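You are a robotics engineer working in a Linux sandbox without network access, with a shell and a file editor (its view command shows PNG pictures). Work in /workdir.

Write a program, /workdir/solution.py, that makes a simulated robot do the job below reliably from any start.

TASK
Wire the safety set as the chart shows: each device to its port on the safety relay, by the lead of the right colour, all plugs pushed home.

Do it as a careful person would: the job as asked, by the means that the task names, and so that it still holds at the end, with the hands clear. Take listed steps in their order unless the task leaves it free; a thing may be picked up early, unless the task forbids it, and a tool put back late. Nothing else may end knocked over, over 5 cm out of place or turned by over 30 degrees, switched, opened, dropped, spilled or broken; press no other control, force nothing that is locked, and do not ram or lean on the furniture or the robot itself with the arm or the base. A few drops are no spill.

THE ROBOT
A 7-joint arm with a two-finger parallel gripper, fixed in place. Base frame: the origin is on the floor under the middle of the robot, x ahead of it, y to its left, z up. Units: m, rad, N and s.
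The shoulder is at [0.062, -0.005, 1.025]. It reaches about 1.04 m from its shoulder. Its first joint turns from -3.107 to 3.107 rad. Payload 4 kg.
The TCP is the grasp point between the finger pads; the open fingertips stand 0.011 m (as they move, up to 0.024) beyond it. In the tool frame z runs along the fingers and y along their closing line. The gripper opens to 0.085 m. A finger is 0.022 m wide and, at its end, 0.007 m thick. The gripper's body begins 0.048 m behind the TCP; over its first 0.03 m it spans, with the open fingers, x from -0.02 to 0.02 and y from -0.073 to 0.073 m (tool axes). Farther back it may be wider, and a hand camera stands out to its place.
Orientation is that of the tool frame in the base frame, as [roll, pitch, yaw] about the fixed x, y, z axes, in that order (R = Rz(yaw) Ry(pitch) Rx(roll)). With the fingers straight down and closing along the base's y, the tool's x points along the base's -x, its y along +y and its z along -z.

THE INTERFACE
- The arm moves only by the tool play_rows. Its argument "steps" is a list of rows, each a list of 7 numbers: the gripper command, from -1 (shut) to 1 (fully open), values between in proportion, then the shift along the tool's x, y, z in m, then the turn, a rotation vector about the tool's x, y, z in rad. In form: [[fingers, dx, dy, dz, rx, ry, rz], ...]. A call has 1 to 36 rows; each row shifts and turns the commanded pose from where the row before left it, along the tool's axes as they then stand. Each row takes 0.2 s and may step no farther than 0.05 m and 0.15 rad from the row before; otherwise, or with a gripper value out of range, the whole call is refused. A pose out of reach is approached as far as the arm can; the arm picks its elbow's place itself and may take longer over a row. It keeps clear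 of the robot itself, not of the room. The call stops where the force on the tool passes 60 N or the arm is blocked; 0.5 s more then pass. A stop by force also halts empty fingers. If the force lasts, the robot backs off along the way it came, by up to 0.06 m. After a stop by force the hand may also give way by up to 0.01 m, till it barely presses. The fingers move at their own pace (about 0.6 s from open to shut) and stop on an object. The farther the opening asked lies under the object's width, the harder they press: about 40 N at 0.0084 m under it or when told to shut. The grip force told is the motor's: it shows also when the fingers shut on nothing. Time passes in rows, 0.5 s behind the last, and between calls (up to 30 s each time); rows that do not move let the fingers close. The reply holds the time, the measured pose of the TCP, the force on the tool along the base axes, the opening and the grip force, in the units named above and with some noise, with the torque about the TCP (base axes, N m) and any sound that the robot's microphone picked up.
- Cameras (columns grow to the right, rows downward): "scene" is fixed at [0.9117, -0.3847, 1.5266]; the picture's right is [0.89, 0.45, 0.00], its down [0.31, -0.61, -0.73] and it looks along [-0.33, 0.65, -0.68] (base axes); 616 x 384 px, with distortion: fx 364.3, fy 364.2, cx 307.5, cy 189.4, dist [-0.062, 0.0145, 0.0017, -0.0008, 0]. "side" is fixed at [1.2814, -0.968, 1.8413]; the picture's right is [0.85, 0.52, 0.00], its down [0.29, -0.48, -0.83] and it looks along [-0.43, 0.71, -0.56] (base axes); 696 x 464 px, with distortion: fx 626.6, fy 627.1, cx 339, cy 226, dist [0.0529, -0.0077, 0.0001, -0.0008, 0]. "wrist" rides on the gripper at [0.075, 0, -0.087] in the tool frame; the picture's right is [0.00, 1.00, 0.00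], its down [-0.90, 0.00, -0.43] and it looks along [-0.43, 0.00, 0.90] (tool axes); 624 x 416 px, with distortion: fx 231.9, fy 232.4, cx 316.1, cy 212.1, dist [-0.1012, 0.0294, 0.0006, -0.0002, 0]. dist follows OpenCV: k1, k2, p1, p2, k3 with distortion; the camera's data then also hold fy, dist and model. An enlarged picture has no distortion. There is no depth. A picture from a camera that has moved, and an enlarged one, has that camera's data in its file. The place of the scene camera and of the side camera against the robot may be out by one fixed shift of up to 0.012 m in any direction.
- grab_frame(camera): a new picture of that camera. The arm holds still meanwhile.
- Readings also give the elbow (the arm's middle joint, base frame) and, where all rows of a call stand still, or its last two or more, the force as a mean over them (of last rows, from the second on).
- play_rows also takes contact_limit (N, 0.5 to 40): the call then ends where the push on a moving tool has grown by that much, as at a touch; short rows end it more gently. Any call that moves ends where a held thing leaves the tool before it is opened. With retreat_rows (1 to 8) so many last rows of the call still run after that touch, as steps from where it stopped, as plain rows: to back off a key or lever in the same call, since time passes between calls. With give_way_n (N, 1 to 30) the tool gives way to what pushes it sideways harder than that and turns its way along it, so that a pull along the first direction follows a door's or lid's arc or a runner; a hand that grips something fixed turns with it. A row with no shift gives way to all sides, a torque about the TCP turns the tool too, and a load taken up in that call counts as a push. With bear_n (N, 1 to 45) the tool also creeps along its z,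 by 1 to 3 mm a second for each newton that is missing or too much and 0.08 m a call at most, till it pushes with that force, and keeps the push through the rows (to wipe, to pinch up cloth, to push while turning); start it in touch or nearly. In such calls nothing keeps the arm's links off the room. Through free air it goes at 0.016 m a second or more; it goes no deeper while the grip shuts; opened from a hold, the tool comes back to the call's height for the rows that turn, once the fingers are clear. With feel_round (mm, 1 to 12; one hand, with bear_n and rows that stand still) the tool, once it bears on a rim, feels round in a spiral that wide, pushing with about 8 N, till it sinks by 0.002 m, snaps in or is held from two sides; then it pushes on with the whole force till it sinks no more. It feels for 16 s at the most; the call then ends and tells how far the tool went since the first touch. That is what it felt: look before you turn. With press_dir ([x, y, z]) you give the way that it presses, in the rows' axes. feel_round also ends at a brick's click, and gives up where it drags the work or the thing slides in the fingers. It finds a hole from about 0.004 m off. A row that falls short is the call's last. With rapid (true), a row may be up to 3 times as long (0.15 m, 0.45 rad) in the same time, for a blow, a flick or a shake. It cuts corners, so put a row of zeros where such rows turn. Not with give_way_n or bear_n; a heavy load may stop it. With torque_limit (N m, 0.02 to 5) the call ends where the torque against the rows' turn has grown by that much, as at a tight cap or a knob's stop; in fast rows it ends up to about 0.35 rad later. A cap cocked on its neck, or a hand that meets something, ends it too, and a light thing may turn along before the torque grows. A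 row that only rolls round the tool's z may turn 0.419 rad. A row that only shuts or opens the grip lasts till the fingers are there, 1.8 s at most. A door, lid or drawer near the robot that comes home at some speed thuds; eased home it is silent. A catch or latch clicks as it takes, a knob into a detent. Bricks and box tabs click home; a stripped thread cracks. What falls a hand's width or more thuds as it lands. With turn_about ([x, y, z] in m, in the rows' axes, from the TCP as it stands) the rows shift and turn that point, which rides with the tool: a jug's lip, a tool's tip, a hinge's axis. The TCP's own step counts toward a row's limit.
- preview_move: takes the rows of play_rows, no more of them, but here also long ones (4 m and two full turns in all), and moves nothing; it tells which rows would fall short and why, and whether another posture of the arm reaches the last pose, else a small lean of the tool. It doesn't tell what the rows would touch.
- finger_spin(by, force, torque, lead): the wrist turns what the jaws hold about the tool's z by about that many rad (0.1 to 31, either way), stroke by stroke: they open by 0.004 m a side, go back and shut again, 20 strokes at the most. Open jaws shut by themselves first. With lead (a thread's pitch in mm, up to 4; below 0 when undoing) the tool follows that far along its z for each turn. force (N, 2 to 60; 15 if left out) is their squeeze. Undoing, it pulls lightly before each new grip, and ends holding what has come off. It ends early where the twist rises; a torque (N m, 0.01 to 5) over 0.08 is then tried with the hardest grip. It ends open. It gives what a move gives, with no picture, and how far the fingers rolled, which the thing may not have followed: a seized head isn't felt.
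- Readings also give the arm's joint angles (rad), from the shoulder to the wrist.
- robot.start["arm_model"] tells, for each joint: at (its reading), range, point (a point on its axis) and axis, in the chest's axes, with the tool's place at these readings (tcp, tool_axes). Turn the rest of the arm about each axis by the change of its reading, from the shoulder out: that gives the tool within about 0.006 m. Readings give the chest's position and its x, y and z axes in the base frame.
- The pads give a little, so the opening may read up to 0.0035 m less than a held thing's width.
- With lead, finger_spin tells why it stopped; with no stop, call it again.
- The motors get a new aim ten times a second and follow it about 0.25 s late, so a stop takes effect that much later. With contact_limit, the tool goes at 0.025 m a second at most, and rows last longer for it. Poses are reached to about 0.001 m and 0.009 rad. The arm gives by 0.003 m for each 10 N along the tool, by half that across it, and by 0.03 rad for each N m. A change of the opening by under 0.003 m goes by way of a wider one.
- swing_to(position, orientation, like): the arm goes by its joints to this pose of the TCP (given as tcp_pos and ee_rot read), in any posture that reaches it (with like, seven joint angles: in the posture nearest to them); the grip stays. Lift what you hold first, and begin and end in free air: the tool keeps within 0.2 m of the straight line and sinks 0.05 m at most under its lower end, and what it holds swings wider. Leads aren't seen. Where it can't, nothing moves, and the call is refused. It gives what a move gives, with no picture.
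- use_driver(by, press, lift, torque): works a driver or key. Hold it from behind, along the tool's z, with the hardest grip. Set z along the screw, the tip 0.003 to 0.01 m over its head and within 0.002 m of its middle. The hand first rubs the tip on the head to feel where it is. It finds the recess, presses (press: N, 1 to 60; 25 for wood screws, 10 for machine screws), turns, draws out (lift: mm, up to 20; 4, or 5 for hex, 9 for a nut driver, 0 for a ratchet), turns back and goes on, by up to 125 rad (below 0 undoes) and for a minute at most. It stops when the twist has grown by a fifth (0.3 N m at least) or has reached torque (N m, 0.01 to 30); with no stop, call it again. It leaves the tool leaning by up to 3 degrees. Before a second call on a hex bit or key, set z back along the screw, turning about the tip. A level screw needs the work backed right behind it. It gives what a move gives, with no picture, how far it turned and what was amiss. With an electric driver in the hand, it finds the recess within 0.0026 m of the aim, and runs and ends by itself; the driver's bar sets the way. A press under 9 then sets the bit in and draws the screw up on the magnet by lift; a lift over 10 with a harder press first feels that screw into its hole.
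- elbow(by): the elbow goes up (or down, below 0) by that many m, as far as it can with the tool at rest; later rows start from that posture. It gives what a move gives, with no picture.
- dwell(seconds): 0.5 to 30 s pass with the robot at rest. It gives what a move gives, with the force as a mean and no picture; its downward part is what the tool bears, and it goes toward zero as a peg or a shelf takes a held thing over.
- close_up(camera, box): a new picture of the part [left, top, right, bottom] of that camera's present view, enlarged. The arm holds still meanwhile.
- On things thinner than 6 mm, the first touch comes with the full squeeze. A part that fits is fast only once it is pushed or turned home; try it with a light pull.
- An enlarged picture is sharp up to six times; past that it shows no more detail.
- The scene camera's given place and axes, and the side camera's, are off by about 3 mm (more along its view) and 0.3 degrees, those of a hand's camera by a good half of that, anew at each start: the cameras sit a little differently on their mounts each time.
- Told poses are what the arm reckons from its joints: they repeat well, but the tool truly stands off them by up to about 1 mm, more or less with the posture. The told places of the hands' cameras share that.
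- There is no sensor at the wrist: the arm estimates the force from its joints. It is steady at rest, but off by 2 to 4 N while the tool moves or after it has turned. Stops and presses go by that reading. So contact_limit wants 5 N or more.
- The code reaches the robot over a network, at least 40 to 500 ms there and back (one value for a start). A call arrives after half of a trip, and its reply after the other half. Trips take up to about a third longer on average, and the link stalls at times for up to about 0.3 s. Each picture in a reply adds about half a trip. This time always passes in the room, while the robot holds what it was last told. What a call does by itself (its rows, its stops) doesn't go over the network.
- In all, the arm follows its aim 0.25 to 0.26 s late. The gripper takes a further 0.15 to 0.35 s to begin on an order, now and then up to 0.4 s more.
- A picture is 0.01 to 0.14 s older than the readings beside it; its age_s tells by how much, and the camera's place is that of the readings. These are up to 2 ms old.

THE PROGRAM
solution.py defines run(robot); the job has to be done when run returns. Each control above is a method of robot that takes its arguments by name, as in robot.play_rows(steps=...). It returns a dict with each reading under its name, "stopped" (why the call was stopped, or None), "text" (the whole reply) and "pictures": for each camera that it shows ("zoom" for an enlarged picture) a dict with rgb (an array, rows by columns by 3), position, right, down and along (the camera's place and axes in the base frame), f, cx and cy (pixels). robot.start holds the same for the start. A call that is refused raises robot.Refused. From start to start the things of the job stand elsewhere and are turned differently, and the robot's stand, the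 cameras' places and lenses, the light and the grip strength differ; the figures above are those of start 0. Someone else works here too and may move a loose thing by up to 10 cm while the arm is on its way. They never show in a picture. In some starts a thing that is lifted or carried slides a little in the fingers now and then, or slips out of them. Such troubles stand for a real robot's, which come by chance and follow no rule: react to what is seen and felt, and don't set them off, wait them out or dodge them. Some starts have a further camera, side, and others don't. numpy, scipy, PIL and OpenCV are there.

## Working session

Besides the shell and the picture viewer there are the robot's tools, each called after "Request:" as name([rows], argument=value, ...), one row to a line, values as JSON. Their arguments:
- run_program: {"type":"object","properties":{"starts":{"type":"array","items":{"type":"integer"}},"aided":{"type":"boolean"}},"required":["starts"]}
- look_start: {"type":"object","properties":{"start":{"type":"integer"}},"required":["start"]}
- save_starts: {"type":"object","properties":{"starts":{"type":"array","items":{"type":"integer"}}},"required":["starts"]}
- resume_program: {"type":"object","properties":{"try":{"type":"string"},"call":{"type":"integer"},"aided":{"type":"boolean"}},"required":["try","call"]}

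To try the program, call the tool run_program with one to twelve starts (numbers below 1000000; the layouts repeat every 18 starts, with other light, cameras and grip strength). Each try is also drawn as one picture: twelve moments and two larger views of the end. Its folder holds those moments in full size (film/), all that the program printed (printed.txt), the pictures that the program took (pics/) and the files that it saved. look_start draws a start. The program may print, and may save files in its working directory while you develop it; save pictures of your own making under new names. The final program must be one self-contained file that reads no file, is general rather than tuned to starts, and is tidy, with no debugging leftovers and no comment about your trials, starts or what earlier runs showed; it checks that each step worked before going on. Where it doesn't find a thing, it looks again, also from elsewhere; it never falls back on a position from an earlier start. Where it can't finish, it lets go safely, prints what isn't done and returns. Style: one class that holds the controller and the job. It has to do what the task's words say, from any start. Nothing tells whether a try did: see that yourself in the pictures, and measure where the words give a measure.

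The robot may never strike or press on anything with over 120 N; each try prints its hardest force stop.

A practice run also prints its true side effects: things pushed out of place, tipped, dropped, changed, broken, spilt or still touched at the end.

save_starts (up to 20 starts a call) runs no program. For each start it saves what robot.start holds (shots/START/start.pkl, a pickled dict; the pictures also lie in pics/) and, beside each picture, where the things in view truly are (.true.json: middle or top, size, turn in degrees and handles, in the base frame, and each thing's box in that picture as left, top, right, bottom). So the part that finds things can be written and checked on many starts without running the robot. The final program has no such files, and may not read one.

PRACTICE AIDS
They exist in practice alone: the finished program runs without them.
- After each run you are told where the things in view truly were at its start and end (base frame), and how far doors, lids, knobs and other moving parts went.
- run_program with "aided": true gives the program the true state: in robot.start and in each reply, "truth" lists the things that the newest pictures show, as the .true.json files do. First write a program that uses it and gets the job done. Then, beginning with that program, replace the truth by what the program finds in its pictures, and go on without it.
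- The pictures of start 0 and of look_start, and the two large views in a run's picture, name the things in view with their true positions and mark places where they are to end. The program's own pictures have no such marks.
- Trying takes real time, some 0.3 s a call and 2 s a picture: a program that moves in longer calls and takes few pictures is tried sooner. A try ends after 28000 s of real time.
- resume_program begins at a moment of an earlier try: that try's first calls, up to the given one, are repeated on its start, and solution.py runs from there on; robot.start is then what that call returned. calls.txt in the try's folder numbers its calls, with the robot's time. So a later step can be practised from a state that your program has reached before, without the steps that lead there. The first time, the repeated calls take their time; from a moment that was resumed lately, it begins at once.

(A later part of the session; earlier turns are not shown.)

```bash
cd /workdir && cat src/00_head.py src/05_dev.py src/60_class.py src/62_find.py
```

```text
"""Wires the safety set as its chart shows.

The program finds the rack of devices, reads the chart, and then takes the leads one by one:
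it grips a plug, lays the lead out in front of the rack, pushes the plug into its relay port,
and does the same with the other plug at the device.

Most places are in the rack's frame: the origin is on the table under the relay's middle port,
x points into the rack, y along it to the left and z up. Lengths are in metres.
"""
from collections import Counter, namedtuple
from itertools import product

import cv2
import numpy as np
from scipy import ndimage
from scipy.optimize import least_squares, linear_sum_assignment, minimize
from scipy.spatial.transform import Rotation

# The rack: sockets along its face, and its parts as boxes (x0, x1, y0, y1, top).
PORT_Y = (0.072, 0.036, 0.0, -0.036, -0.072)
DEVICE_Y = (0.212, 0.142, -0.142, -0.210, -0.278)
SOCKET_Z = 0.038
RELAY_LENGTH, RELAY_DEPTH, RACK_TOP = 0.200, 0.094, 0.058
RACK_BOXES = ((0.0, 0.094, -0.100, 0.100, 0.060), (0.0, 0.084, -0.308, 0.242, 0.060),
              (-0.006, 0.100, -0.316, 0.250, 0.004),
              (0.050, 0.080, 0.126, 0.158, 0.182), (0.050, 0.080, 0.196, 0.228, 0.182),
              (0.046, 0.080, -0.164, -0.120, 0.092), (0.040, 0.080, -0.230, -0.190, 0.122),
              (0.035, 0.084, -0.303, -0.253, 0.097))
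BENCH = (-0.24, 0.39, -0.655, 0.585)
USUAL_BENCH_HEIGHT = 0.75
LANDING_X, LEAD_LENGTH, LAID_LENGTH, LEAD_DROP, ARCH_DEPTH = -0.10, 0.384, 0.32, 0.40, 0.16
LAYING_PATH = ((0.0, 0.98), (0.10, 0.95), (0.25, 0.90), (0.42, 0.82), (0.75, 0.62), (0.92, 0.42))
SEARCH_SPOTS = ((0.0, 0.40), (0.0, -0.44), (-0.12, 0.0), (0.17, 0.22), (0.14, -0.26), (0.12, 0.0))

# The chart: a leaning board with a row for each device (name, coloured bar, port number).
CHART_LEAN, CHART_WIDTH, CHART_HEIGHT = np.radians(60), 0.42, 0.305
CHART_ROWS = (0.207, 0.163, 0.118, 0.074, 0.030)
CHART_NAME, CHART_BAR, CHART_NUMBER = (-0.205, -0.036), (-0.030, 0.118), (0.128, 0.179)

# A plug, measured forwards from the middle of its coloured body, and its cable.
PLUG_RADIUS, NUT_RADIUS, PIN_RADIUS, CABLE_RADIUS = 0.0075, 0.0080, 0.0039, 0.0021
PLUG_Z, BOOT_RADII = 0.0078, (0.0043, 0.00345)
BOOT_END, BODY_END, NUT_END, PIN_END = -0.0245, 0.0135, 0.0226, 0.0336

# The arm, and the hand as boxes in the tool frame (x0, x1, half width, whether it widens with the opening, z0, z1).
UPPER_ARM, FOREARM, TOOL_LENGTH = 0.4208, 0.3144, 0.3095
WRIST_REACH = (0.262, 0.729)
WRIST_BEND, UPPER_ARM_RISE, ELBOW_SWING = 1.93, 1.41, 0.75
ROLL_RANGE = 2.6
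FINGERTIP, PAD_HALF_WIDTH, FINGER_THICKNESS = 0.024, 0.011, 0.007
HAND_BOXES = ((-0.011, 0.011, 0.007, True, -0.013, 0.024), (-0.007, 0.007, 0.0135, True, -0.020, 0.0175),
              (-0.014, 0.014, 0.029, True, -0.040, -0.017), (-0.019, 0.019, 0.056, False, -0.050, -0.022),
              (-0.020, 0.020, 0.068, False, -0.100, -0.050), (-0.052, 0.040, 0.038, False, -0.130, -0.075),
              (0.040, 0.097, 0.046, False, -0.130, -0.084), (-0.048, 0.076, 0.048, False, -0.200, -0.130),
              (-0.048, 0.048, 0.048, False, -0.340, -0.200))

# Finger openings, the gaps read on nothing and on a plug's body, and heights of the TCP.
FULL_OPENING, CATCHING_OPENING, PLUG_OPENING, CABLE_OPENING, SOCKET_OPENING = 0.085, 0.038, 0.028, 0.022, 0.022
EMPTY_GAP, PLUG_GAPS = 0.0012, (0.0125, 0.018)
HOLD_DEPTH, LOW_Z, SAFE_Z, HANG_Z = 0.017, 0.095, 0.31, 0.45
PLUG_TILTS, PLUG_ROLLS = (0.0, 0.1, 0.2, 0.3, 0.4), (0.0, 0.12, -0.12, 0.19, -0.19, 0.26, -0.26)
FIRM_TILT, LEAST_PLUG_OPENING, OWN_WIDTH = 0.45, 0.020, 0.025
CABLE_TILTS, CABLE_SKEWS = np.linspace(-0.8, 0.8, 17), np.linspace(-0.5, 0.5, 5)
SWING_ROWS, STROKES, LONGEST_TAIL = 6, (0.025, 0.043), 0.15

# How far a plug may seem to stand out when it is home, and how far when it stays in its socket without having clicked.
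HOME_OUT, LODGED_OUT = 0.0021, 0.0065

# Seconds from a look over the bench, and from a close look, till the fingers have shut.
REACH_TIME, GRIP_TIME = 9.0, 4.5
MOST_STEPS = 40

HUES = {"red": (340, 10), "orange": (10, 34), "yellow": (34, 70), "green": (95, 175), "blue": (195, 250)}
UP = np.array([0.0, 0.0, 1.0])

# A grip on a plug or a stretch of cable, with the fingers swung along it (tilt) and across it (roll).
# The fingertips stay above the bench by floor. The nearest plug is tail away along the cable, counted below zero
# where the grip only serves to carry the lead. The lead curls back on the left (1) or right (-1), and most of it
# lies at the angle lie from the part's heading. Once taken, the grip holds the part at a depth beyond the TCP.
Grip = namedtuple("Grip", "part opening tilt roll floor tail curl lie", defaults=(0.0, 0.0, 0.0, 0.0, 0.0, np.pi))
Hold = namedtuple("Hold", "depth tilt tail lie", defaults=(HOLD_DEPTH, 0.0, 0.0, np.pi))

# A place on a cable, with the length along it to a plug, the direction towards that, and how far it bends on the way.
Step = namedtuple("Step", "length place yaw bend")


def self_log(*a):
    np.set_printoptions(precision=4, suppress=True, linewidth=250)
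    with open('log.txt', 'a') as f: print(*a, file=f)


DEV_LIMIT = 1600


class Wiring:
    """The robot's controller and the wiring job."""

    def __init__(self, robot):
        self.robot = robot
        self.start = self.reading = robot.start
        self.origin, self.axes = np.zeros(3), np.eye(3)
        self.opening = FULL_OPENING
        self.gains = {name: white_balance(p["rgb"]) for name, p in robot.start["pictures"].items()}
        self.lens = robot.start["pictures"]["wrist"]
        position, axes = self.tool()
        self.mount = (axes.T @ (self.lens["position"] - position),
                      np.array([self.lens[k] for k in ("right", "down", "along")]) @ axes)
        self.mount_error = np.zeros(3)
        self.face_views = {}
        self.chart = None
        self.sockets = {}
        self.seated, self.popped = {}, False
        self.maps, self.in_sight, self.speeds = {}, {}, {}
        self.hold = Hold()
        self.last_pick = np.zeros(2)
        self.bad_grips = []
        self.curls, self.landings, self.setbacks = Counter(), Counter(), Counter()

    # ------------------------------------------------------------ frames and pictures

    def tool(self):
        """The tool's place and axes as last read."""
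        axes = Rotation.from_euler("xyz", self.reading["ee_rot"]).as_matrix()
        return (self.reading["tcp_pos"] - self.origin) @ self.axes, self.axes.T @ axes

    def shoulder(self):
        start = self.start
        return (np.add(start["chest position"], [*start["arm_model"]["point"][0][:2], 0]) - self.origin) @ self.axes

    def distance(self, place):
        """How far out from the shoulder a place is."""
        return np.linalg.norm(np.asarray(place)[:2] - self.shoulder()[:2])

    def shift_frame(self, shift, turn=0.0):
        """Moves the working frame's origin to shift and turns the frame about the vertical."""
        self.origin, self.axes = self.origin + self.axes @ shift, self.axes @ turn_z(turn)

    def view(self, picture, camera):
        """A picture with balanced colours and its camera's place in the working frame."""
        view = {k: picture[k] for k in ("f", "fy", "cx", "cy", "dist") if k in picture}
        view["rgb"] = np.asarray(picture["rgb"], np.float32) * (self.gains[camera] / 255).astype(np.float32)
        view["eye"] = (picture["position"] - self.origin) @ self.axes
        view["axes"] = np.array([picture[k] for k in ("right", "down", "along")]) @ self.axes
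        if camera == "wrist":
            view["tool_axes"] = self.tool()[1]
            view["eye"] += view["tool_axes"] @ self.mount_error
            view["tool"], view["opening"] = self.tool(), self.reading["finger_gap"]  # DEV
        self.dump(view)  # DEV
        return view

    def look(self, camera="wrist"):
        return self.view(self.robot.grab_frame(camera=camera)["pictures"][camera], camera)

    def look_closely(self, points):
        """An enlarged hand-camera picture that holds the points."""
        position, axes = self.tool()
        now = dict(self.lens, eye=position + axes @ (self.mount[0] + self.mount_error), axes=self.mount[1] @ axes.T)
        size = np.array(self.lens["rgb"].shape[1::-1])
        pixels = np.clip(np.nan_to_num(project(now, points)), 0, size)
        low, high = pixels.min(0), pixels.max(0)
        span = size * np.clip(((high - low) / size).max(), 1 / 6, 0.95)
        corner = np.clip((low + high - span) / 2, 0, size - span)
        box = [int(v) for v in (*corner, *(corner + span))]
        return self.view(self.robot.close_up(camera="wrist", box=box)["pictures"]["zoom"], "wrist")

    # ------------------------------------------------------------ motion

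    def bearing(self, position):
        offset = np.asarray(position)[:2] - self.shoulder()[:2]
        return np.arctan2(offset[1], offset[0])

    def middle_yaw(self, position):
        """The hand's yaw at which the last joint is about mid-range."""
        return self.bearing(position) + 0.1 + (0.8 - self.distance(position)) * (2.4 - 3.6 * position[2])

    def pose(self, position, yaw, tilt=0.0):
        """A tool pose (x, y, z, yaw, swing along x and y), its yaw counted within the last joint's range."""
        middle = self.middle_yaw(position)
        return np.array([*position, middle + wrap(yaw - middle), *tilt * heading(yaw)[:2]])

    def present_pose(self):
        position, axes = self.tool()
        swing = axes[:2, 2] / np.sinc(np.arccos(np.clip(-axes[2, 2], -1, 1)) / np.pi)
        upright = tool_axes(0, *swing).T @ axes
        return self.pose(position, np.arctan2(upright[0, 1], upright[1, 1])) + [0, 0, 0, 0, *swing]

    def reaches(self, pose, roll=ROLL_RANGE + 0.15):
        """Whether the arm can take a pose with the elbow in its place and the upper arm well off the vertical."""
        axes = tool_axes(*pose[3:])
        span = pose[:3] - TOOL_LENGTH * axes[:, 2] - self.shoulder()
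        length, bearing = np.linalg.norm(span), np.arctan2(span[1], span[0])
        if not WRIST_REACH[0] < length < WRIST_REACH[1]:
            return False
        rise = np.arcsin(span[2] / length)
        corner = np.arccos((UPPER_ARM ** 2 + length ** 2 - FOREARM ** 2) / (2 * UPPER_ARM * length))
        aside = np.cos(ELBOW_SWING) * heading(bearing, rise + np.pi / 2) + np.sin(ELBOW_SWING) * heading(bearing - np.pi / 2)
        x, y, z = (span - UPPER_ARM * (np.cos(corner) * span / length + np.sin(corner) * aside)) @ axes / FOREARM
        return rise + corner < UPPER_ARM_RISE and z > np.cos(WRIST_BEND) and abs(np.arctan2(y, -x)) <= roll

    def leaned(self, pose):
        """The pose, with the hand turned and the fingertips swung out or in as little as it takes to reach it.

        A high pose is also kept far enough out for that.
        """
        outwards, pose = heading(self.bearing(pose)), pose.copy()
        pose[:3] += max(0.0, np.interp(pose[2], (0.25, 0.31, 0.35, 0.45), (0.15, 0.25, 0.31, 0.39)) - self.distance(pose)) * outwards
        pose[3] = np.clip(pose[3], *self.middle_yaw(pose) + np.array([-ROLL_RANGE, ROLL_RANGE]))
        options = (pose + [0, 0, 0, 0, *side * lean * outwards[:2]] for lean in np.arange(0, 1.2, 0.02) for side in (1, -1))
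        return next((option for option in options if self.reaches(option, np.pi)), pose)

    def send(self, rows, **options):
        """Plays rows that begin with an opening in place of the gripper command; returns whether all were done."""
        steps = [[float(np.clip(2 * opening / FULL_OPENING - 1, -1, 1)), *map(float, move)] for opening, *move in rows]
        self.reading = self.robot.play_rows(steps=steps, **options)
        self.trace(self.__dict__.pop('aim_at', None))  # DEV
        self.popped |= self.hears("pop")
        return not self.reading["stopped"] and "out of reach" not in self.reading["text"]

    def hears(self, sound):
        return any("heard" in line and sound in line for line in self.reading["text"].splitlines())

    def play(self, poses, still=1, **options):
        """Runs through (position, axes) poses in rows of lawful length; returns whether the last one was reached."""
        rows, (position, axes) = [], self.tool()
        for next_position, next_axes in poses:
            shift, turn = next_position - position, Rotation.from_matrix(axes.T @ next_axes).as_rotvec()
            count = int(max(np.linalg.norm(shift) / 0.048, np.linalg.norm(turn) / 0.145)) + 1
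            for _ in range(count):
                rows.append([self.opening, *shift @ axes / count, *turn / count])
                axes = axes @ Rotation.from_rotvec(turn / count).as_matrix()
            position = next_position
        rows += [[self.opening, 0, 0, 0, 0, 0, 0]] * still
        self.aim_at = position  # DEV
        return all(self.send(rows[first:first + 36], **options) for first in range(0, len(rows), 36))

    def go(self, *targets, step=0.04, gently=False, **options):
        """Moves through poses in straight lines, leaning the tool where the arm needs that.

        Gently, the path is averaged over one swing of a hanging lead, which then stays calm.
        """
        path = self.present_pose()[None]
        for target in map(self.leaned, targets):
            change = target - path[-1]
            count = int(max(np.linalg.norm(change[:3]), 0.3 * np.linalg.norm(change[3:])) / step) + 1
            path = np.vstack([path, np.linspace(path[-1], target, count + 1)[1:]])
        if gently:
            path = np.pad(path, ((SWING_ROWS - 1,), (0,)), "edge")
            path = np.lib.stride_tricks.sliding_window_view(path, SWING_ROWS, 0).mean(2)
        return self.play([(pose[:3], tool_axes(*pose[3:])) for pose in map(self.leaned, path[1:])], **options)

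    def slide(self, shift, **options):
        return self.go(self.present_pose() + [*shift, 0, 0, 0], **options)

    def elbow_swing(self):
        """By what angle the elbow is swung to the right round the arm's line, and how high over that line it can get."""
        position, axes = self.tool()
        wrist = position - TOOL_LENGTH * axes[:, 2]
        right = heading(self.bearing(wrist) - np.pi / 2)
        up = np.cross(right, wrist - self.shoulder()) / np.linalg.norm(wrist - self.shoulder())
        elbow = (self.reading["elbow"] - self.origin) @ self.axes - self.shoulder()
        return np.arctan2(elbow @ right, elbow @ up), np.hypot(elbow @ right, elbow @ up) * up[2]

    def set_elbow(self):
        """Brings the elbow back to its place once it has drifted, unless it has crossed over."""
        swing, highest = self.elbow_swing()
        if swing > 0.05 and abs(swing - ELBOW_SWING) > 0.3:
            self.reading = self.robot.elbow(by=float(highest * (np.cos(ELBOW_SWING) - np.cos(swing))))
            self.trace()  # DEV
            self.log('  elbow', round(swing, 2), round(self.elbow_swing()[0], 2))  # DEV

    def rise(self):
        """Goes up to the safe height, and takes the working posture anew if the elbow or the wrist has crossed over."""
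        if self.tool()[0][2] < SAFE_Z - 0.01:
            self.slide([0, 0, SAFE_Z - self.tool()[0][2]], still=0)
        if self.tool()[0][2] > SAFE_Z - 0.05 and (self.elbow_swing()[0] < 0.05 or self.reading["joint angles"][5] > 0):
            self.log('  FLIP', self.reading["t"])  # DEV
            self.flip_wrist(self.bearing(self.tool()[0]))

    def travel(self, target):
        """Takes the empty hand up to the safe height, across to above the target, and down to it."""
        self.rise()
        arrived = self.tool()[0][2] > SAFE_Z - 0.05 and self.go(target + [0, 0, max(0.0, SAFE_Z - target[2]), 0, 0, 0])
        self.set_elbow()
        return arrived and (target[2] >= SAFE_Z or self.go(target))

    def set_fingers(self, opening):
        self.opening = opening
        self.play([], still=4)

    def arm_pose(self, joints):
        """The tool's place and axes in the base frame at the given joint angles."""
        model = self.start["arm_model"]
        rotation, shift = np.eye(3), np.array(self.start["chest position"])
        for point, axis, change in zip(np.array(model["point"]), np.array(model["axis"]), np.subtract(joints, model["at"])):
            turn = Rotation.from_rotvec(axis * change).as_matrix()
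            rotation, shift = rotation @ turn, shift + rotation @ (point - turn @ point)
        return rotation @ model["tcp"] + shift, rotation @ np.array(model["tool_axes"]).T

    def flip_wrist(self, bearing):
        """Turns the wrist over, so that the last joint is mid-range when the camera is on the robot's side."""
        for wrist in ([0.55, 0.25, 2.6], [0.55 - np.pi, -0.25, 2.6 - np.pi]):
            joints = [bearing - 0.6, 0.1, -0.7, 1.85, *wrist]
            position, axes = self.arm_pose(joints)
            self.reading = self.robot.swing_to(position=position.tolist(), like=joints,
                                               orientation=Rotation.from_matrix(axes).as_euler("xyz").tolist())
            self.trace()  # DEV
        position = self.tool()[0]
        self.play([(position, tool_axes(*self.pose(position, self.bearing(position), 0.8)[3:]))])

    # ------------------------------------------------------------ finding the rack

    def find_rack(self):
        """Puts the working frame on the rack."""
        top = USUAL_BENCH_HEIGHT + RACK_TOP
        shoulder = self.shoulder()
        seen = [relay_outline(self.view(p, name), top) for name, p in self.start["pictures"].items()]
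        bearings = [self.bearing(outline[0]) for outline in seen if outline] + [0.0, 0.8, -0.8]
        position, axes = self.tool()
        self.play([(position + max(0.0, top + 0.28 - position[2]) * UP, axes)])
        self.flip_wrist(bearings[0])
        for bearing in bearings:
            self.go(self.pose(shoulder * [1, 1, 0] + 0.40 * heading(bearing) + (top + 0.28) * UP, bearing))
            outline = relay_outline(self.look(), top)
            if outline and self.frame_from_relay(outline) and self.frame_from_sockets([(0.0, 0.0, 0.42)], False):
                return
            self.slide([0, 0, top + 0.28 - self.origin[2] - self.tool()[0][2]])
            self.shift_frame(-self.origin @ self.axes, -np.arctan2(self.axes[1, 0], self.axes[0, 0]))
        raise RuntimeError("the safety relay was not found")

    def frame_from_relay(self, outline):
        """Looks down on the relay, whose known length tells its height."""
        middle, _, along = outline
        facing = along + np.pi / 2 if abs(wrap(along + np.pi / 2 - self.bearing(middle))) < np.pi / 2 else along - np.pi / 2
        self.go(self.pose(middle + 0.02 * heading(facing) + 0.26 * UP, facing))
        view = self.look()
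        outline = relay_outline(view, middle[2])
        if not outline:
            return False
        middle, length, along = outline
        middle = view["eye"] + (middle - view["eye"]) * RELAY_LENGTH / length
        facing += wrap(2 * (along + np.pi / 2 - facing)) / 2
        self.shift_frame(middle - RELAY_DEPTH / 2 * heading(facing) - RACK_TOP * UP, facing)
        return True

    def frame_from_sockets(self, outlooks, height_known):
        """Refines the frame on the sockets as seen from each (y, yaw, tilt), and keeps the pictures."""
        views = [(y, self.look_at_face(y, yaw, tilt)) for y, yaw, tilt in outlooks]
        sightings = [(view, at, find_socket(view, at, 0.014)) for y, view in views for at in PORT_Y + DEVICE_Y if abs(at - y) < 0.1]
        sightings = [sighting for sighting in sightings if sighting[2] is not None]
        if len(sightings) < 2 * len(outlooks) + 1:
            return False
        shift, turn, mount_shift, misses = fit_rack(sightings, height_known)
        self.log('rack', len(sightings), np.round(shift * 1000, 1), round(turn, 4), 'mount', np.round(mount_shift * 1000, 1), np.round(misses * 1000, 1))  # DEV
        if np.median(misses) > 0.0015:
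            return False
        self.shift_frame(shift, turn)
        self.mount_error += mount_shift
        self.face_views = {y: dict(view, eye=(view["eye"] + view["tool_axes"] @ mount_shift - shift) @ turn_z(turn), axes=view["axes"] @ turn_z(turn))
                           for (y, view), (_, _, tilt) in zip(views, outlooks) if tilt}
        return True

    def look_at_face(self, y, yaw=0.0, tilt=0.42):
        """A picture of the sockets round y."""
        self.go(self.pose([-0.03, y, 0.14] if tilt else [-0.05, y, 0.11], yaw, tilt), still=2)
        return self.look_closely([[0, y + dy, SOCKET_Z + dz] for dy in (-0.115, 0.115) for dz in (-0.03, 0.03)])

    def feel_bench(self):
        """Touches a bare spot of the bench, and puts the frame at its height."""
        self.look_over([-0.12, 0.0])
        nearness = nearness_map(self.in_sight.values())
        spots = [self.pose([x, y, FINGERTIP], 0.0) for x in np.arange(-0.06, -0.2, -0.02) for y in np.arange(-0.14, 0.15, 0.02)]
        spot = min(filter(self.reaches, spots), key=lambda spot: max(map_at(nearness, spot), 0.2))
        self.opening = 0.0
        self.travel(spot + [0, 0, 0.014, 0, 0, 0])
        if self.slide([0, 0, -0.028], step=0.0015, contact_limit=6):
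            raise RuntimeError("the bench was not felt")
        self.log('touch', self.tool()[0][2] - FINGERTIP)  # DEV
        self.shift_frame((self.tool()[0][2] - FINGERTIP) * UP)
        self.slide([0, 0, 0.11 - FINGERTIP])

    def calibrate(self):
        """Settles the frame and the hand camera's place by touch and by views from several sides."""
        self.feel_bench()
        self.opening = FULL_OPENING
        outlooks = ((0.0, 0.0, 0.0), (0.03, -1.1, 0.0), (0.16, 0.0, 0.42), (0.0, 0.0, 0.42), (-0.20, 0.0, 0.42), (-0.03, 1.1, 0.0))
        if not any(self.frame_from_sockets(outlooks, True) for _ in range(2)):
            raise RuntimeError("the sockets were not found")

    def find_wiring(self):
        """Reads the chart: for each colour, the y of its port and of its device."""
        for y, z in ((0.0, 0.36), (-0.15, 0.38), (0.15, 0.38)):
            self.travel(self.pose([0.05, y, z], 0.0, 0.65))
            pose, fit = find_chart(self.look())
            if fit > 0.5:
                view = self.look_closely(on_chart(pose, np.array([-0.22, 0.2] * 2), np.repeat([0.0, 0.24], 2)))
                self.chart = find_chart(view, pose)[0]
                wires = read_chart(view, self.chart, self.face_views)
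                self.log('chart', pose, fit, self.chart, wires)  # DEV
                if wires:
                    return {colour: (port, device) for colour, port, device in wires}
        raise RuntimeError("the chart could not be read")
```

```bash
cd /workdir && cat src/64_grip.py src/90_dev.py src/95_job.py
```

```text
    # ------------------------------------------------------------ keeping track of the leads

    def solids(self):
        """The corners of everything that stands on the bench."""
        plugs = [(BOOT_END - NUT_END, 0, y - NUT_RADIUS, y + NUT_RADIUS, SOCKET_Z + NUT_RADIUS) for y in self.seated]
        return [box_corners(box) for box in (*RACK_BOXES, *plugs)] + ([] if self.chart is None else [chart_corners(self.chart)])

    def filled(self, colour):
        return [y for y in self.sockets[colour] if y in self.seated]

    def ends(self, colour):
        """A lead's sockets, the filled one first."""
        return sorted(self.sockets[colour], key=lambda y: y not in self.seated)

    def is_home(self, y):
        return self.seated.get(y, np.inf) < HOME_OUT

    def place(self, colour):
        """Where a lead was last seen or put."""
        return middle_of(self.maps[colour]) if colour in self.maps else np.array(SEARCH_SPOTS[0])

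    def note(self, colour, corners):
        """Notes the area in which a lead should now be lying."""
        self.maps[colour] = blank_map()
        fill(self.maps[colour], np.clip(np.asarray(corners)[:, :2], BENCH[::2], np.subtract(BENCH[1::2], 0.001)))

    def nearness(self, colour):
        return nearness_map(self.maps[other] for other in self.maps if other != colour)

    def look_over(self, spot):
        """Surveys the leads from above a spot of the bench, or from as near to it as the arm reaches."""
        yaw, foot = self.bearing(spot), np.array([*spot[:2], SAFE_Z])
        for back in np.arange(0.06, 0.6, 0.02):
            tilt = max(0.0, np.arctan2(back, 0.38) - 0.2)
            pose = self.pose(foot - (back - 0.075 * np.cos(tilt) - 0.087 * np.sin(tilt)) * heading(yaw), yaw, tilt)
            if self.distance(pose) < 0.5 or self.reaches(pose):
                break
        self.travel(pose)
        return self.survey(spot)

    def survey(self, spot):
        """Maps the leads from where the hand is; keeps and returns the maps of those sought at the spot or seen whole."""
        self.in_sight, self.speeds, kept = lead_maps(self.look(), self.solids()), {}, {}
        for colour, lead_map in self.in_sight.items():
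            sought = colour not in self.maps or np.linalg.norm(self.place(colour) - spot) < 0.1
            if lead_map.sum() > 400 if sought else lead_map.sum() > 2500 and np.linalg.norm(middle_of(lead_map) - spot) < 0.3:
                self.maps[colour] = kept[colour] = lead_map
        return kept

    def watch(self, spot):
        """Surveys twice from above a spot, to tell which loose leads are sliding and how fast; returns those seen."""
        before, then = self.look_over(spot), self.reading["t"]
        self.reading = self.robot.dwell(seconds=0.5)
        self.survey(spot)
        seen = [colour for colour in before if self.in_sight[colour].sum() > 400]
        for colour in seen:
            if not self.filled(colour):
                shift = shift_between(before[colour], self.in_sight[colour])
                if np.linalg.norm(shift) > 0.0025:
                    self.speeds[colour] = shift / (self.reading["t"] - then)
        self.log('watch', self.dumps, self.reading["t"], np.round(spot, 2), list(before), self.speeds or '')  # DEV
        return seen

    def sliding_lead(self):
        """Checks on the loose leads, first where the hand last took hold; returns one that is sliding away, if any."""
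        unchecked = [colour for colour in self.sockets if not self.filled(colour)]
        while unchecked:
            unchecked.sort(key=lambda colour: np.linalg.norm(self.place(colour) - self.last_pick))
            seen = self.watch(self.place(unchecked[0]))
            unchecked = [colour for colour in unchecked[1:] if colour not in seen]
            if self.speeds:
                return max(self.speeds, key=lambda colour: self.distance(self.place(colour) + 30 * self.speeds[colour]))
        return None

    def find_lead(self, colour):
        """Brings a lead into sight, from a new side after each setback; returns whether it was found."""
        aside = min(self.setbacks[colour], 2) * 0.04 * heading(2.4 * self.setbacks[colour])[:2]
        if colour in self.speeds or colour in self.watch(self.place(colour) + aside):
            return True
        self.maps.pop(colour, None)
        return any(colour in self.look_over(spot) for spot in SEARCH_SPOTS) and colour in self.watch(self.place(colour))

    # ------------------------------------------------------------ gripping a lead

    def grip_pose(self, grip):
        """The tool pose that takes the grip's part with the fingertips just above the bench."""
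        part = grip.part
        pose = self.pose(part[:3], part[3], grip.tilt) + [0, 0, 0, 0, *grip.roll * heading(part[3] + np.pi / 2)[:2]]
        axes = tool_axes(*pose[3:])
        dip = np.abs(axes[2, :2]) @ [PAD_HALF_WIDTH, grip.opening / 2 + FINGER_THICKNESS]
        pose[:3] -= max(HOLD_DEPTH, FINGERTIP + (0.95 * part[2] - grip.floor - dip) / axes[2, 2]) * axes[:, 2]
        return pose

    def fits(self, grip, heights):
        """Whether the arm reaches the grip, with the hand clear of all that stands on the bench on its way down."""
        pose = self.grip_pose(grip)
        if not self.reaches(pose) or abs(pose[3] - self.middle_yaw(pose)) > ROLL_RANGE:
            return False
        hand, way = hand_points(grip.opening), [*np.linspace(pose, self.leaned(pose + [0, 0, SAFE_Z - pose[2], 0, 0, 0]), 9)[:5]]
        if grip.tail > 0:
            way.append(pose - [*STROKES[1] * heading(pose[3]), 0, 0, 0])
        return all(np.all(points[:, 2] > map_at(heights, points) - 0.002) for points in (at[:3] + hand @ tool_axes(*at[3:]).T for at in way))

    def best_grip(self, options, margins):
        """The cheapest of the (cost, grip) options that fits and hasn't failed twice; or None."""
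        for margin in margins:
            heights = height_map(self.solids(), margin)
            for _, grip in sorted(options, key=lambda option: option[0]):
                if sum(np.linalg.norm(grip.part[:2] - bad) < 0.012 for bad in self.bad_grips) < 2 and self.fits(grip, heights):
                    return grip
        return None

    def find_grip(self, colour):
        """The best grip on a free plug of the lead or, failing that, on its cable; or None."""
        if not self.find_lead(colour):
            return None
        own = moved(self.in_sight[colour], REACH_TIME * self.speeds.get(colour, 0))
        others = clutter_map(moved(self.in_sight[other], REACH_TIME * self.speeds.get(other, 0)) for other in HUES if other != colour)
        plugs = find_plugs(own)
        if self.filled(colour):
            y = self.filled(colour)[0]
            holds = [hold for hold in cable_holds(tethered_trail(own, y), own, others, PLUG_OPENING) if not leads_to_socket(hold[1], y)]
            return self.best_grip([*plug_grips(plugs, own, others), *shallow_grips(plugs), *reeling_grips(holds, middle_of(own))], [0.004])
        sliding = colour in self.speeds
        holds = list(cable_holds(loose_trail(own, plugs), own, others, CATCHING_OPENING if sliding else PLUG_OPENING))
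        options = [(cost + 0.6, grip) for cost, grip in reeling_grips(holds, middle_of(own))] + [*plug_grips(plugs * (not sliding), own, others)]
        landings = {curl: self.best_landing(colour, curl)[0] for curl in {round(grip.curl, 1) for _, grip in options}}
        options = [(cost + landings[round(grip.curl, 1)], grip) for cost, grip in options]
        options += [(cost + 4, grip) for cost, grip in carrying_grips(holds, middle_of(own))]
        options = [(cost + 0.2 * self.distance(grip.part), grip) for cost, grip in options]
        firm = [(cost, grip) for cost, grip in options if abs(grip.tilt) < FIRM_TILT]
        return self.best_grip(firm, [0.018] * sliding + [0.007, 0.003]) or self.best_grip(options, [0.005])

    def sight_part(self, colour, grip):
        """Where the grip's part will be when the fingers shut, by a look from close by; or None."""
        part, slide = grip.part, GRIP_TIME * self.speeds.get(colour, np.zeros(2))
        view = self.look_closely(part[:3] - [*slide, 0] + (0.06 if grip.tail else 0.045) * np.array([heading(angle) for angle in range(6)]))
        found = (find_cable if grip.tail else find_plugs)(moved(lead_maps(view, self.solids())[colour], slide))
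        seen = min(found, key=lambda seen: np.linalg.norm(seen[:2] - part[:2]), default=None)
        if seen is None or np.linalg.norm(seen[:2] - part[:2]) > (0.025 if grip.tail else 0.012):
            self.log('  not there', self.dumps, seen)  # DEV
            return None
        if grip.tail:
            across = np.array([*heading(seen[3] + np.pi / 2), 0, 0])
            return part + across * (across @ (seen - part))
        seen, fit = fit_plug(view, colour, seen, np.array([0.005, 0.005, 0.005, 0.1, 0.1]))
        self.log('  fit', self.dumps, seen, round(fit, 2))  # DEV
        if fit < 0.5 or abs(wrap(seen[3] - part[3])) > 0.4:
            return None
        return np.array([*(seen[:2] - 0.0005 * heading(seen[3])[:2]), max(seen[2] - 0.001, PLUG_Z), *seen[3:]])

    def pick(self, colour, grip):
        """Takes a planned grip; returns whether the fingers hold the lead."""
        self.log('pick', self.reading["t"], colour, grip.part[:4], *np.round(grip[1:], 3))  # DEV
        self.opening, self.last_pick = grip.opening, grip.part[:2]
        self.bad_grips.append(grip.part[:2])
        seen = self.sight_part(colour, grip) if self.travel(self.grip_pose(grip) + [0, 0, 0.04, 0, 0, 0]) else None
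        if seen is None:
            return False
        pose = self.grip_pose(grip._replace(part=seen))
        self.hold = Hold(np.linalg.norm(pose[:3] - seen[:3]), grip.tilt, grip.tail, grip.lie)
        if self.go(pose + [0, 0, 0.018, 0, 0, 0]) and self.go(pose, step=0.005, contact_limit=10):
            self.set_fingers(0.0)
            if grip.tail > 0 and self.reel_in(colour, grip.opening) or (self.holds_any() if self.hold.tail else self.holds_plug()):
                return True
        self.log('  missed', self.reading["finger_gap"])  # DEV
        self.set_fingers(grip.opening)
        self.slide([0, 0, 0.05])
        return False

    def sight_held(self, colour):
        """The pose of the plug in the fingers (None if it isn't made out), and the picture that shows it."""
        (position, axes), (depth, tilt, _, _) = self.tool(), self.hold
        guess = np.array([*position + depth * axes[:, 2], self.present_pose()[3], np.arcsin(-axes[2, 0]) - tilt])
        ahead = np.array([*heading(guess[3]), 0, 0])
        view = self.look_closely([(guess + shift * ahead)[:3] for shift in (-0.035, 0.062)])
        plug, fit = None, 0.6
        for shift in (0.0, 0.004, -0.004, 0.008, -0.008, 0.012, 0.016, 0.020, -0.012, -0.017):
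            found = fit_plug(view, colour, guess + shift * ahead, np.array([0.006, 0.006, 0.0006, 0.03, 0.015]), held=True)
            plug, fit = max((plug, fit), found, key=lambda option: option[1])
            if fit > 0.9:
                break
        self.log('  held', self.dumps, None if plug is None else np.round(np.r_[(plug - guess)[:3] @ turn_z(guess[3]), (plug - guess)[3:]] * 1000, 1), round(fit, 2), 'socket')  # DEV
        return plug, view

    def stroke(self, opening, length):
        """Draws the held lead back by a length, and takes hold again where the fingers were."""
        axes = self.tool()[1]
        ahead, up = length * heading(self.present_pose()[3]) @ axes, 0.002 * UP @ axes
        rows = [(0.0, (up - ahead) / 2)] * 2 + [(opening, 0 * up), (opening, ahead - up), (opening, 0 * up)] + [(0.0, 0 * up)] * 3
        self.send([[gap, *shift, 0, 0, 0] for gap, shift in rows])
        self.log('  stroke', self.reading["finger_gap"])  # DEV

    def reel_in(self, colour, opening):
        """Draws the held lead through the fingers; returns whether they got to the plug's middle.

        The strokes get longer, as a lead may slip back a good part of each.
        """
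        most = int(1.2 * self.hold.tail / STROKES[0]) + 4
        for done in range(most + 1):
            length, position, left = np.interp(done, (0, 3), STROKES), self.tool()[0], done < most
            if not self.holds_any() or self.reading["stopped"]:
                break
            if self.reading["finger_gap"] > PLUG_GAPS[0]:
                self.hold = Hold((position[2] - PLUG_Z) / np.cos(self.hold.tilt), self.hold.tilt)
                plug = self.sight_held(colour)[0]
                position = position + self.hold.depth * self.tool()[1][:, 2]
                length = STROKES[0] / 2 if plug is None else (plug[:3] - position) @ heading(plug[3])
                if -0.004 < length < (0.007 if left else 0.010):
                    return True
            if left:
                self.stroke(opening, length)
        return False

    def regrip(self, colour):
        """Sets the held plug down and takes it anew, upright, without letting it out from between the fingers."""
        floor = self.present_pose() * [1, 1, 0, 1, 0, 0] + [0, 0, FINGERTIP + 0.0005, 0, 0, 0]
        self.log('  regrip')  # DEV
        self.go(floor, step=0.005, contact_limit=8)
        self.set_fingers(PLUG_OPENING)
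        if not self.go(floor, step=0.005, contact_limit=8):
            return False
        self.set_fingers(0.0)
        self.hold = Hold()
        return self.reel_in(colour, PLUG_OPENING)

    def holds_plug(self):
        return not self.hold.tail and PLUG_GAPS[0] < self.reading["finger_gap"] < PLUG_GAPS[1]

    def holds_any(self):
        return self.opening == 0.0 and EMPTY_GAP < self.reading["finger_gap"] < PLUG_GAPS[1]


    dumps = 0
    def dump(self, view, tag=''):
        import pickle
        self.dumps += 1
        v = dict(view, rgb=np.clip(view['rgb'] * 240, 0, 255).astype(np.uint8), origin=self.origin, frame=self.axes, shoulder=self.shoulder(), t=self.reading['t'], seated=dict(self.seated), chart=self.chart)
        v['rgb'] = cv2.imencode('.png', v['rgb'])[1]
        pickle.dump(v, open(f'v{self.dumps:03d}.pkl', 'wb'))

    def trace(self, aim=None):
        import pickle
        L = self.reading
        if L['t'] > DEV_LIMIT: raise KeyboardInterrupt('dev limit')
        p, R = self.tool()
        extra = [l[:170] for l in L['text'].split('\n') if l.split(':')[0] not in ('t', 'truth', 'tcp_pos', 'ee_rot', 'force', 'ft_torque', 'finger_gap', 'grip_force', 'joint angles', 'elbow', 'chest position', 'chest axes', "joints allow a turn about the tool's z of", 'mean force')]
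        self.log('  .', self.dumps, L['t'], np.round(p, 4), 'err', None if aim is None else np.round(1000 * (p - aim), 1), 'ang', np.round(self.present_pose()[3:], 3), 'F', np.round(np.array(L['force']) @ self.axes, 1), 'gap', L['finger_gap'], 'J', np.round(L['joint angles'], 1), *extra)
        with open('states.pkl', 'ab') as f:
            pickle.dump((L['t'], {k: (tuple(v) if k == 'hold' else v) for k, v in self.__dict__.items() if k not in ('robot', 'start', 'lens', 'reading', 'face_views', 'in_sight', 'maps')}), f)
        if not hasattr(self, 'saved'):
            self.saved = True
            pickle.dump(dict(self.start), open('start.pkl', 'wb'))

    def log(self, *a):
        np.set_printoptions(precision=4, suppress=True, linewidth=250)
        with open('log.txt', 'a') as f: print(*a, file=f)

    def truth(self):
        if not self.start.get('truth'): return
        reply = self.robot.grab_frame(camera='scene')
        self.view(reply['pictures']['scene'], 'scene')
        T = reply.get('truth') or []
        T = T['things'] if isinstance(T, dict) else T
        self.log('T', self.dumps, self.reading['t'], *[t['name'][0] + '%.2f,%.2f' % tuple(((np.array(t['centre']) - self.origin) @ self.axes)[:2]) for t in T if t['name'].endswith(' plug')])

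    def run(self):
        try:
            self.find_rack()
            self.calibrate()
            self.sockets = self.find_wiring()
            self.wire_up()
        except (RuntimeError, self.robot.Refused) as error:
            print("Stopped:", error)
        except BaseException as error:  # DEV
            import traceback; self.log(traceback.format_exc()[-900:])  # DEV
            return print("dev stop", repr(error)[:80], self.unfinished())  # DEV
        self.set_fingers(PLUG_OPENING)
        self.slide([0, 0, max(0.0, SAFE_Z - self.tool()[0][2])])
        self.truth()  # DEV
        self.log('END', self.reading["t"], self.unfinished(), dict(self.setbacks))  # DEV
        if not self.sockets:
            print("Nothing is wired.")
        elif self.unfinished():
            print("Not wired:", ", ".join(self.unfinished()))
        else:
            print("All leads are wired and pushed home.")


def run(robot):
    Wiring(robot).run()
```

```bash
cd /workdir && cat src/66_wire.py
```

```text
    # ------------------------------------------------------------ laying a lead out

    def lift_clear(self):
        """Lifts the held lead straight up till it hangs free, and carries it round the rack's end to the front."""
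        here = self.present_pose()
        x, y = here[:2] - max(0.0, self.distance(here) - 0.78) * heading(self.bearing(here))[:2]
        way = [here + [0, 0, max(0.0, SAFE_Z - here[2]), 0, 0, 0], np.array([max(x, -0.14), y, HANG_Z, *here[3:]])]
        if x > -0.05:
            y = y if x < -0.02 else max(y, 0.33) if y > 0 else min(y, -0.40)
            way += [np.array([x, y, HANG_Z, *here[3:]]), np.array([LANDING_X, y, HANG_Z, *here[3:]])]
        return self.go(*way, gently=True) and self.holds_any()

    def lay_out(self, finish, yaw, end=None):
        """Lets the hanging lead's end down and draws it towards yaw up to the finish, so that it trails and lies still.

        The fingers then go on to the pose end, or down to the bench.
        """
        self.set_elbow()
        drop = LEAD_DROP - abs(self.hold.tail)
        foot = self.pose([*finish[:2], 0.0], yaw + np.pi - self.hold.lie, self.hold.tilt)
        way = [foot + [*drop * (along - 1) * heading(yaw)[:2], drop * height, 0, 0, 0] for along, height in LAYING_PATH]
        above = np.array([*way[0][:2], HANG_Z, *way[0][3:]])
        return (self.go(np.array([min(above[0], LANDING_X), *above[1:]]), above, way[0], step=0.045, gently=True, still=3)
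                and self.go(*way[1:], foot + [0, 0, 0.05, 0, 0, 0] if end is None else end, step=0.025, gently=True))

    def let_go(self, colour):
        """Opens the fingers, on the bench if they hold something, and rises."""
        here = self.present_pose()
        if self.holds_any():
            self.slide([0, 0, min(0.0, 0.03 - here[2])], step=0.005, contact_limit=8)
        elif here[2] > 0.03:
            self.log('  lost', self.reading["t"], here[:3])  # DEV
            self.note(colour, [here])
        self.set_fingers(PLUG_OPENING)
        self.slide([0, 0, 0.05], step=0.02)

    def park(self, colour):
        """Lays the held lead out where it has room to splay, to curl up and to slide on, well away from the bench's edge."""
        if not self.lift_clear():
            return False
        self.hold = self.hold._replace(tilt=0.0)
        nearness, crowded, heights = self.nearness(colour), height_map(self.solids(), 0.025), height_map(self.solids(), 0.015)
        length, options = LEAD_DROP - abs(self.hold.tail), []
        splay = length * (np.array([-0.5, 0.5]) - 0.2 * self.curls[colour])
        for x, y, yaw in product(np.arange(-0.14, 0.05, 0.02), np.arange(-0.52, 0.47, 0.03), np.linspace(-0.5, 0.5, 17) * np.pi):
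            strip = around([x, y], yaw, np.linspace(-0.01, length, 20), [-0.03, 0.0, 0.03])
            end, run_out = around([x, y], yaw, [length, length + 0.2], [0.0])
            if not map_at(crowded, [*strip, *np.linspace([LANDING_X, end[1]], end, 8)]).any():
                fan = around([x, y], yaw, np.linspace(-0.02, length + 0.02, 6), np.linspace(*splay, 5))
                cost = map_at(nearness, strip).max() + map_at(nearness, fan).mean() + 2 * np.mean(map_at(crowded, fan) > 0)
                cost += 20 * overhang(fan, 0.04) + 3 * overhang(run_out, 0.04) + self.distance(end) + self.distance(run_out)
                cost += max(0.0, abs(wrap(yaw - self.middle_yaw([*end, FINGERTIP]))) - 1.7)
                options.append((cost, np.array([x, y, PLUG_Z, yaw - self.hold.lie, 0.0]), yaw, strip))
        for cost, part, yaw, strip in sorted(options, key=lambda option: option[0]):
            if self.fits(Grip(part, PLUG_OPENING), heights):
                self.log('park', self.reading["t"], colour, part[:2], round(yaw, 2), round(cost, 2))  # DEV
                self.note(colour, strip)
                return self.lay_out(part, yaw + np.pi)
        return False

    def lay_aside(self, colour):
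        """Brings the held plug of a lead whose other end is in over a bare spot of the bench."""
        first, second = self.ends(colour)
        nearness, (x, y, _, *turn) = self.nearness(colour), self.present_pose()
        spots = [self.pose([BOOT_END - NUT_END, first, LOW_Z] + (length - self.hold.tail) * heading(yaw), yaw)
                 for length, yaw in product((0.28, 0.25, 0.22), np.sign(second - first) * np.linspace(1.7, 2.2, 8))]
        spot = min(spots, key=lambda spot: map_at(nearness, spot) + 3 * abs(spot[0] - LANDING_X) + 2 * (not self.reaches(spot)))
        self.log('  aside', spot[:2])  # DEV
        return self.go(np.array([min(x, -0.05), y, LOW_Z, *turn]), spot, spot - [0, 0, 0.045, 0, 0, 0], step=0.015)

    def best_landing(self, colour, curl):
        """The way to start on a lead that leaves its free plug the most room: (cost, x, socket's y, side).

        Laid out to the side that it curls to, the lead rolls its free plug up to the rack; else off the bench's edge.
        """
        nearness, options = self.nearness(colour), []
        for first, second in (self.sockets[colour], self.sockets[colour][::-1]):
            side = np.sign(second - first)
            for x in LANDING_X + np.arange(-0.04, 0.011, 0.01):
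                near = map_at(nearness, [[x, first + side * (LAID_LENGTH + beyond)] for beyond in np.arange(-0.03, 0.17, 0.01)])
                cost = 0.7 * near[:7].max() + 0.3 * near.max() + 3 * abs(x - LANDING_X) + 0.45 * self.landings[first]
                options.append((cost + max(0.0, -curl * side), x, first, side))
        return min(options)

    # ------------------------------------------------------------ plugging in

    def plug_pose(self, place):
        """The tool pose that holds the plug at a place, level and pointing at the rack."""
        depth, tilt, _, _ = self.hold
        return self.pose(place - depth * heading(0.0, tilt - np.pi / 2), 0.0, tilt)

    def aim(self, colour, y, dither):
        """Lines the held plug up with the socket at y; returns the hand's x for the plug to be home, or None."""
        self.go(self.plug_pose([-PIN_END - 0.016, y, SOCKET_Z]), step=0.015)
        plug, view = self.sight_held(colour) if self.holds_plug() else (None, None)
        if plug is None:
            return None
        socket, pixel = np.array([0.0, y, SOCKET_Z]), find_socket(view, y, 0.004)
        if pixel is not None:
            socket = (socket + on_plane(view, pixel, socket, heading(0))) / 2
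        position, axes = self.tool()
        level = Rotation.from_euler("zy", [-plug[3], plug[4]]).as_matrix()
        home, axes = socket + [-NUT_END, 0, dither] + level @ (position - plug[:3]), level @ axes
        hand = home + hand_points(2 * PLUG_RADIUS) @ axes.T
        if abs(plug[4]) > 0.3 or np.any(hand[:, 2] < map_at(height_map(self.solids(), 0.002), hand)):
            return None
        return home[0] if all(self.play([(home - [PIN_END - NUT_END + 0.004, 0, 0], axes)]) for _ in range(2)) else None

    def push(self, home):
        """Pushes the held plug on towards the hand's x of home; returns whether it clicked in.

        A plug that sticks on the way is let settle in its socket and pushed once more.
        """
        for again in (True, False):
            sprung = self.slide([home + 0.006 - self.tool()[0][0], 0, 0], step=0.002, contact_limit=22)
            clicked, short = self.hears("snap"), home - self.tool()[0][0]
            self.log('  push', 'c', 'y', 'short', round(short * 1000, 1), clicked)  # DEV
            if clicked or not again or not -0.003 < short < LODGED_OUT:
                return clicked or -0.003 < short < 0.0005
            self.slide([-sprung * (short + 0.006), 0, 0], step=0.004)
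            self.set_fingers(SOCKET_OPENING)
            self.set_fingers(0.0)

    def plug_in(self, colour, y):
        """Pushes the held plug home in the socket at y and lets go of it; returns False if it is still to be let go."""
        self.set_elbow()
        for dither in (0.0, 0.001, -0.001):
            home = self.aim(colour, y, dither)
            if home is None:
                return False
            if self.push(home):
                self.set_fingers(SOCKET_OPENING)
                self.slide([0, 0, LOW_Z - self.tool()[0][2]], step=0.01)
                self.inspect(self.look_closely([[-0.06, y, SOCKET_Z], [0.015, y, SOCKET_Z]]), colour, y)
                return True
            self.slide([home - 0.025 - self.tool()[0][0], 0, 0], step=0.004)
        return False

    def inspect(self, view, colour, y):
        """Notes how far the plug of that colour stands out of the socket at y, after a second look if it isn't home."""
        out = plug_standout(view, colour, y)
        if out > HOME_OUT:
            self.log('  doubt', self.dumps, colour, y, round(out * 1000, 1))  # DEV
            out = min(out, plug_standout(self.look_at_face(y - 0.03 * np.sign(y)), colour, y))
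        self.log('  standout', self.dumps, colour, y, round(out * 1000, 1))  # DEV
        self.seated.pop(y, None)
        if np.isfinite(out):
            self.seated[y] = out

    def pull_out(self, colour, y):
        """Takes hold of the plug in the socket at y and draws it out."""
        pose = self.pose([-NUT_END - self.seated[y], y, SOCKET_Z + HOLD_DEPTH], 0.0)
        self.opening, self.hold = SOCKET_OPENING, Hold()
        self.log('pull out', self.reading["t"], y)  # DEV
        if self.travel(pose + [0, 0, 0.03, 0, 0, 0]) and self.go(pose, step=0.005, contact_limit=10):
            self.set_fingers(0.0)
            if self.holds_plug() and self.slide([-0.025, 0, 0], step=0.004):
                del self.seated[y]
                self.popped = False
                return True
        self.set_fingers(SOCKET_OPENING)
        self.slide([0, 0, max(0.0, LOW_Z - self.tool()[0][2])], step=0.01)
        self.inspect(self.look_at_face(y), colour, y)
        return False

    # ------------------------------------------------------------ the job

    def connect_first(self, colour):
        """Lays the held lead out along the rack and plugs its held end in; returns whether that worked."""
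        _, x, y, side = self.best_landing(colour, self.curls[colour])
        if not self.lift_clear():
            return False
        self.log('first', self.reading["t"], colour, round(x, 2), y, side, round(_, 2))  # DEV
        self.landings[y] += 1
        self.note(colour, [[-0.04, y], [x, y], [x, y + side * LAID_LENGTH]])
        return self.lay_out([x, y], -side * np.pi / 2, self.plug_pose([-0.06, y, 0.078])) and self.plug_in(colour, y)

    def connect_second(self, colour):
        """Plugs in the held end of a lead whose other end is in; returns whether that worked."""
        first, second = self.ends(colour)
        self.log('second', self.reading["t"], colour, second)  # DEV
        x, y, _, *turn = self.present_pose()
        way = [np.array([at, y, LOW_Z, *turn]) for at in (x, min(x, -0.06))]
        self.note(colour, [[x, y] for x in (0.0, -ARCH_DEPTH) for y in (first, second)])
        return self.go(*way, self.plug_pose([-0.06, second, 0.078]), step=0.015) and self.plug_in(colour, second)

    def connect(self, colour):
        """Plugs the held lead in, taking it anew on the bench where the hold on it is not fit for that."""
        plug_in, lay_down = (self.connect_second, self.lay_aside) if self.filled(colour) else (self.connect_first, self.park)
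        for tries_left in (2, 1, 0):
            if self.holds_plug() and plug_in(colour):
                return
            if not (self.holds_any() and lay_down(colour) and tries_left and self.holds_plug() and self.regrip(colour)):
                break
        self.let_go(colour)

    def advance(self, colour):
        """Takes hold of a lead and tries to bring one more of its plugs home."""
        filled = self.filled(colour)
        loose = [y for y in filled if not self.is_home(y)]
        grip = None if loose or filled and len(self.bad_grips) > 2 else self.find_grip(colour)
        self.log('grip', self.reading["t"], colour, bool(grip))  # DEV
        if self.pick(colour, grip) if grip else filled and self.pull_out(colour, (loose + filled)[0]):
            if self.holds_plug() or not filled:
                self.bad_grips.clear()
            if grip and not filled:
                self.curls[colour] = grip.curl
            self.connect(colour)
        self.speeds = {}

    def urge(self, colour):
        """How much there is to be said for going on with a lead now."""
        turns = -5 * (self.setbacks[colour] // 3)
        if self.filled(colour):
            return turns + 3
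        # A lead that lies before the rack, or has no room to spare beyond the others' sockets, comes early.
        (port, device), nearness = self.sockets[colour], nearness_map([self.maps.get(colour, blank_map())])
        early = 2 * (abs(self.place(colour)[1]) < 0.18) - 10 * (abs(port + np.sign(device - port) * LAID_LENGTH) - 0.25)
        # Lifting a lead may set one that it touches sliding, and that had better be the nearer of the two.
        stirs = any(nearness[self.maps[other] > 0].max() > 0.5 and self.distance(self.place(other)) > self.distance(self.place(colour))
                    for other in self.sockets if other in self.maps and not self.filled(other))
        return turns + early - 0.3 * stirs - self.best_landing(colour, 0)[0]

    def plugs_home(self, colour):
        return sum(map(self.is_home, self.sockets[colour]))

    def unfinished(self):
        return [colour for colour in self.sockets if self.plugs_home(colour) < 2]

    def inspect_all(self):
        for middle in (0.177, 0.0, -0.21):
            self.travel(self.pose([-0.03, middle, 0.2], 0.0))
            self.opening = FULL_OPENING
            view = self.look_at_face(middle)
            for colour, sockets in self.sockets.items():
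                for y in sockets:
                    if abs(y - middle) < 0.08:
                        self.inspect(view, colour, y)

    def wire_up(self):
        """Works on the leads till a last look shows every plug home."""
        self.opening, self.maps = PLUG_OPENING, {}
        for spot in SEARCH_SPOTS[:3]:
            self.look_over(spot)
        for _ in range(MOST_STEPS):
            self.truth()  # DEV
            colour = self.sliding_lead() or max(self.unfinished(), key=self.urge)
            self.log('STEP', self.reading["t"], colour, {c: round(self.urge(c), 2) for c in self.unfinished()} if 0 else '')  # DEV
            before = self.plugs_home(colour)
            self.advance(colour)
            self.setbacks[colour] += self.plugs_home(colour) <= before
            if self.popped or not self.unfinished():
                self.popped = False
                self.inspect_all()
                if not self.unfinished():
                    return
```

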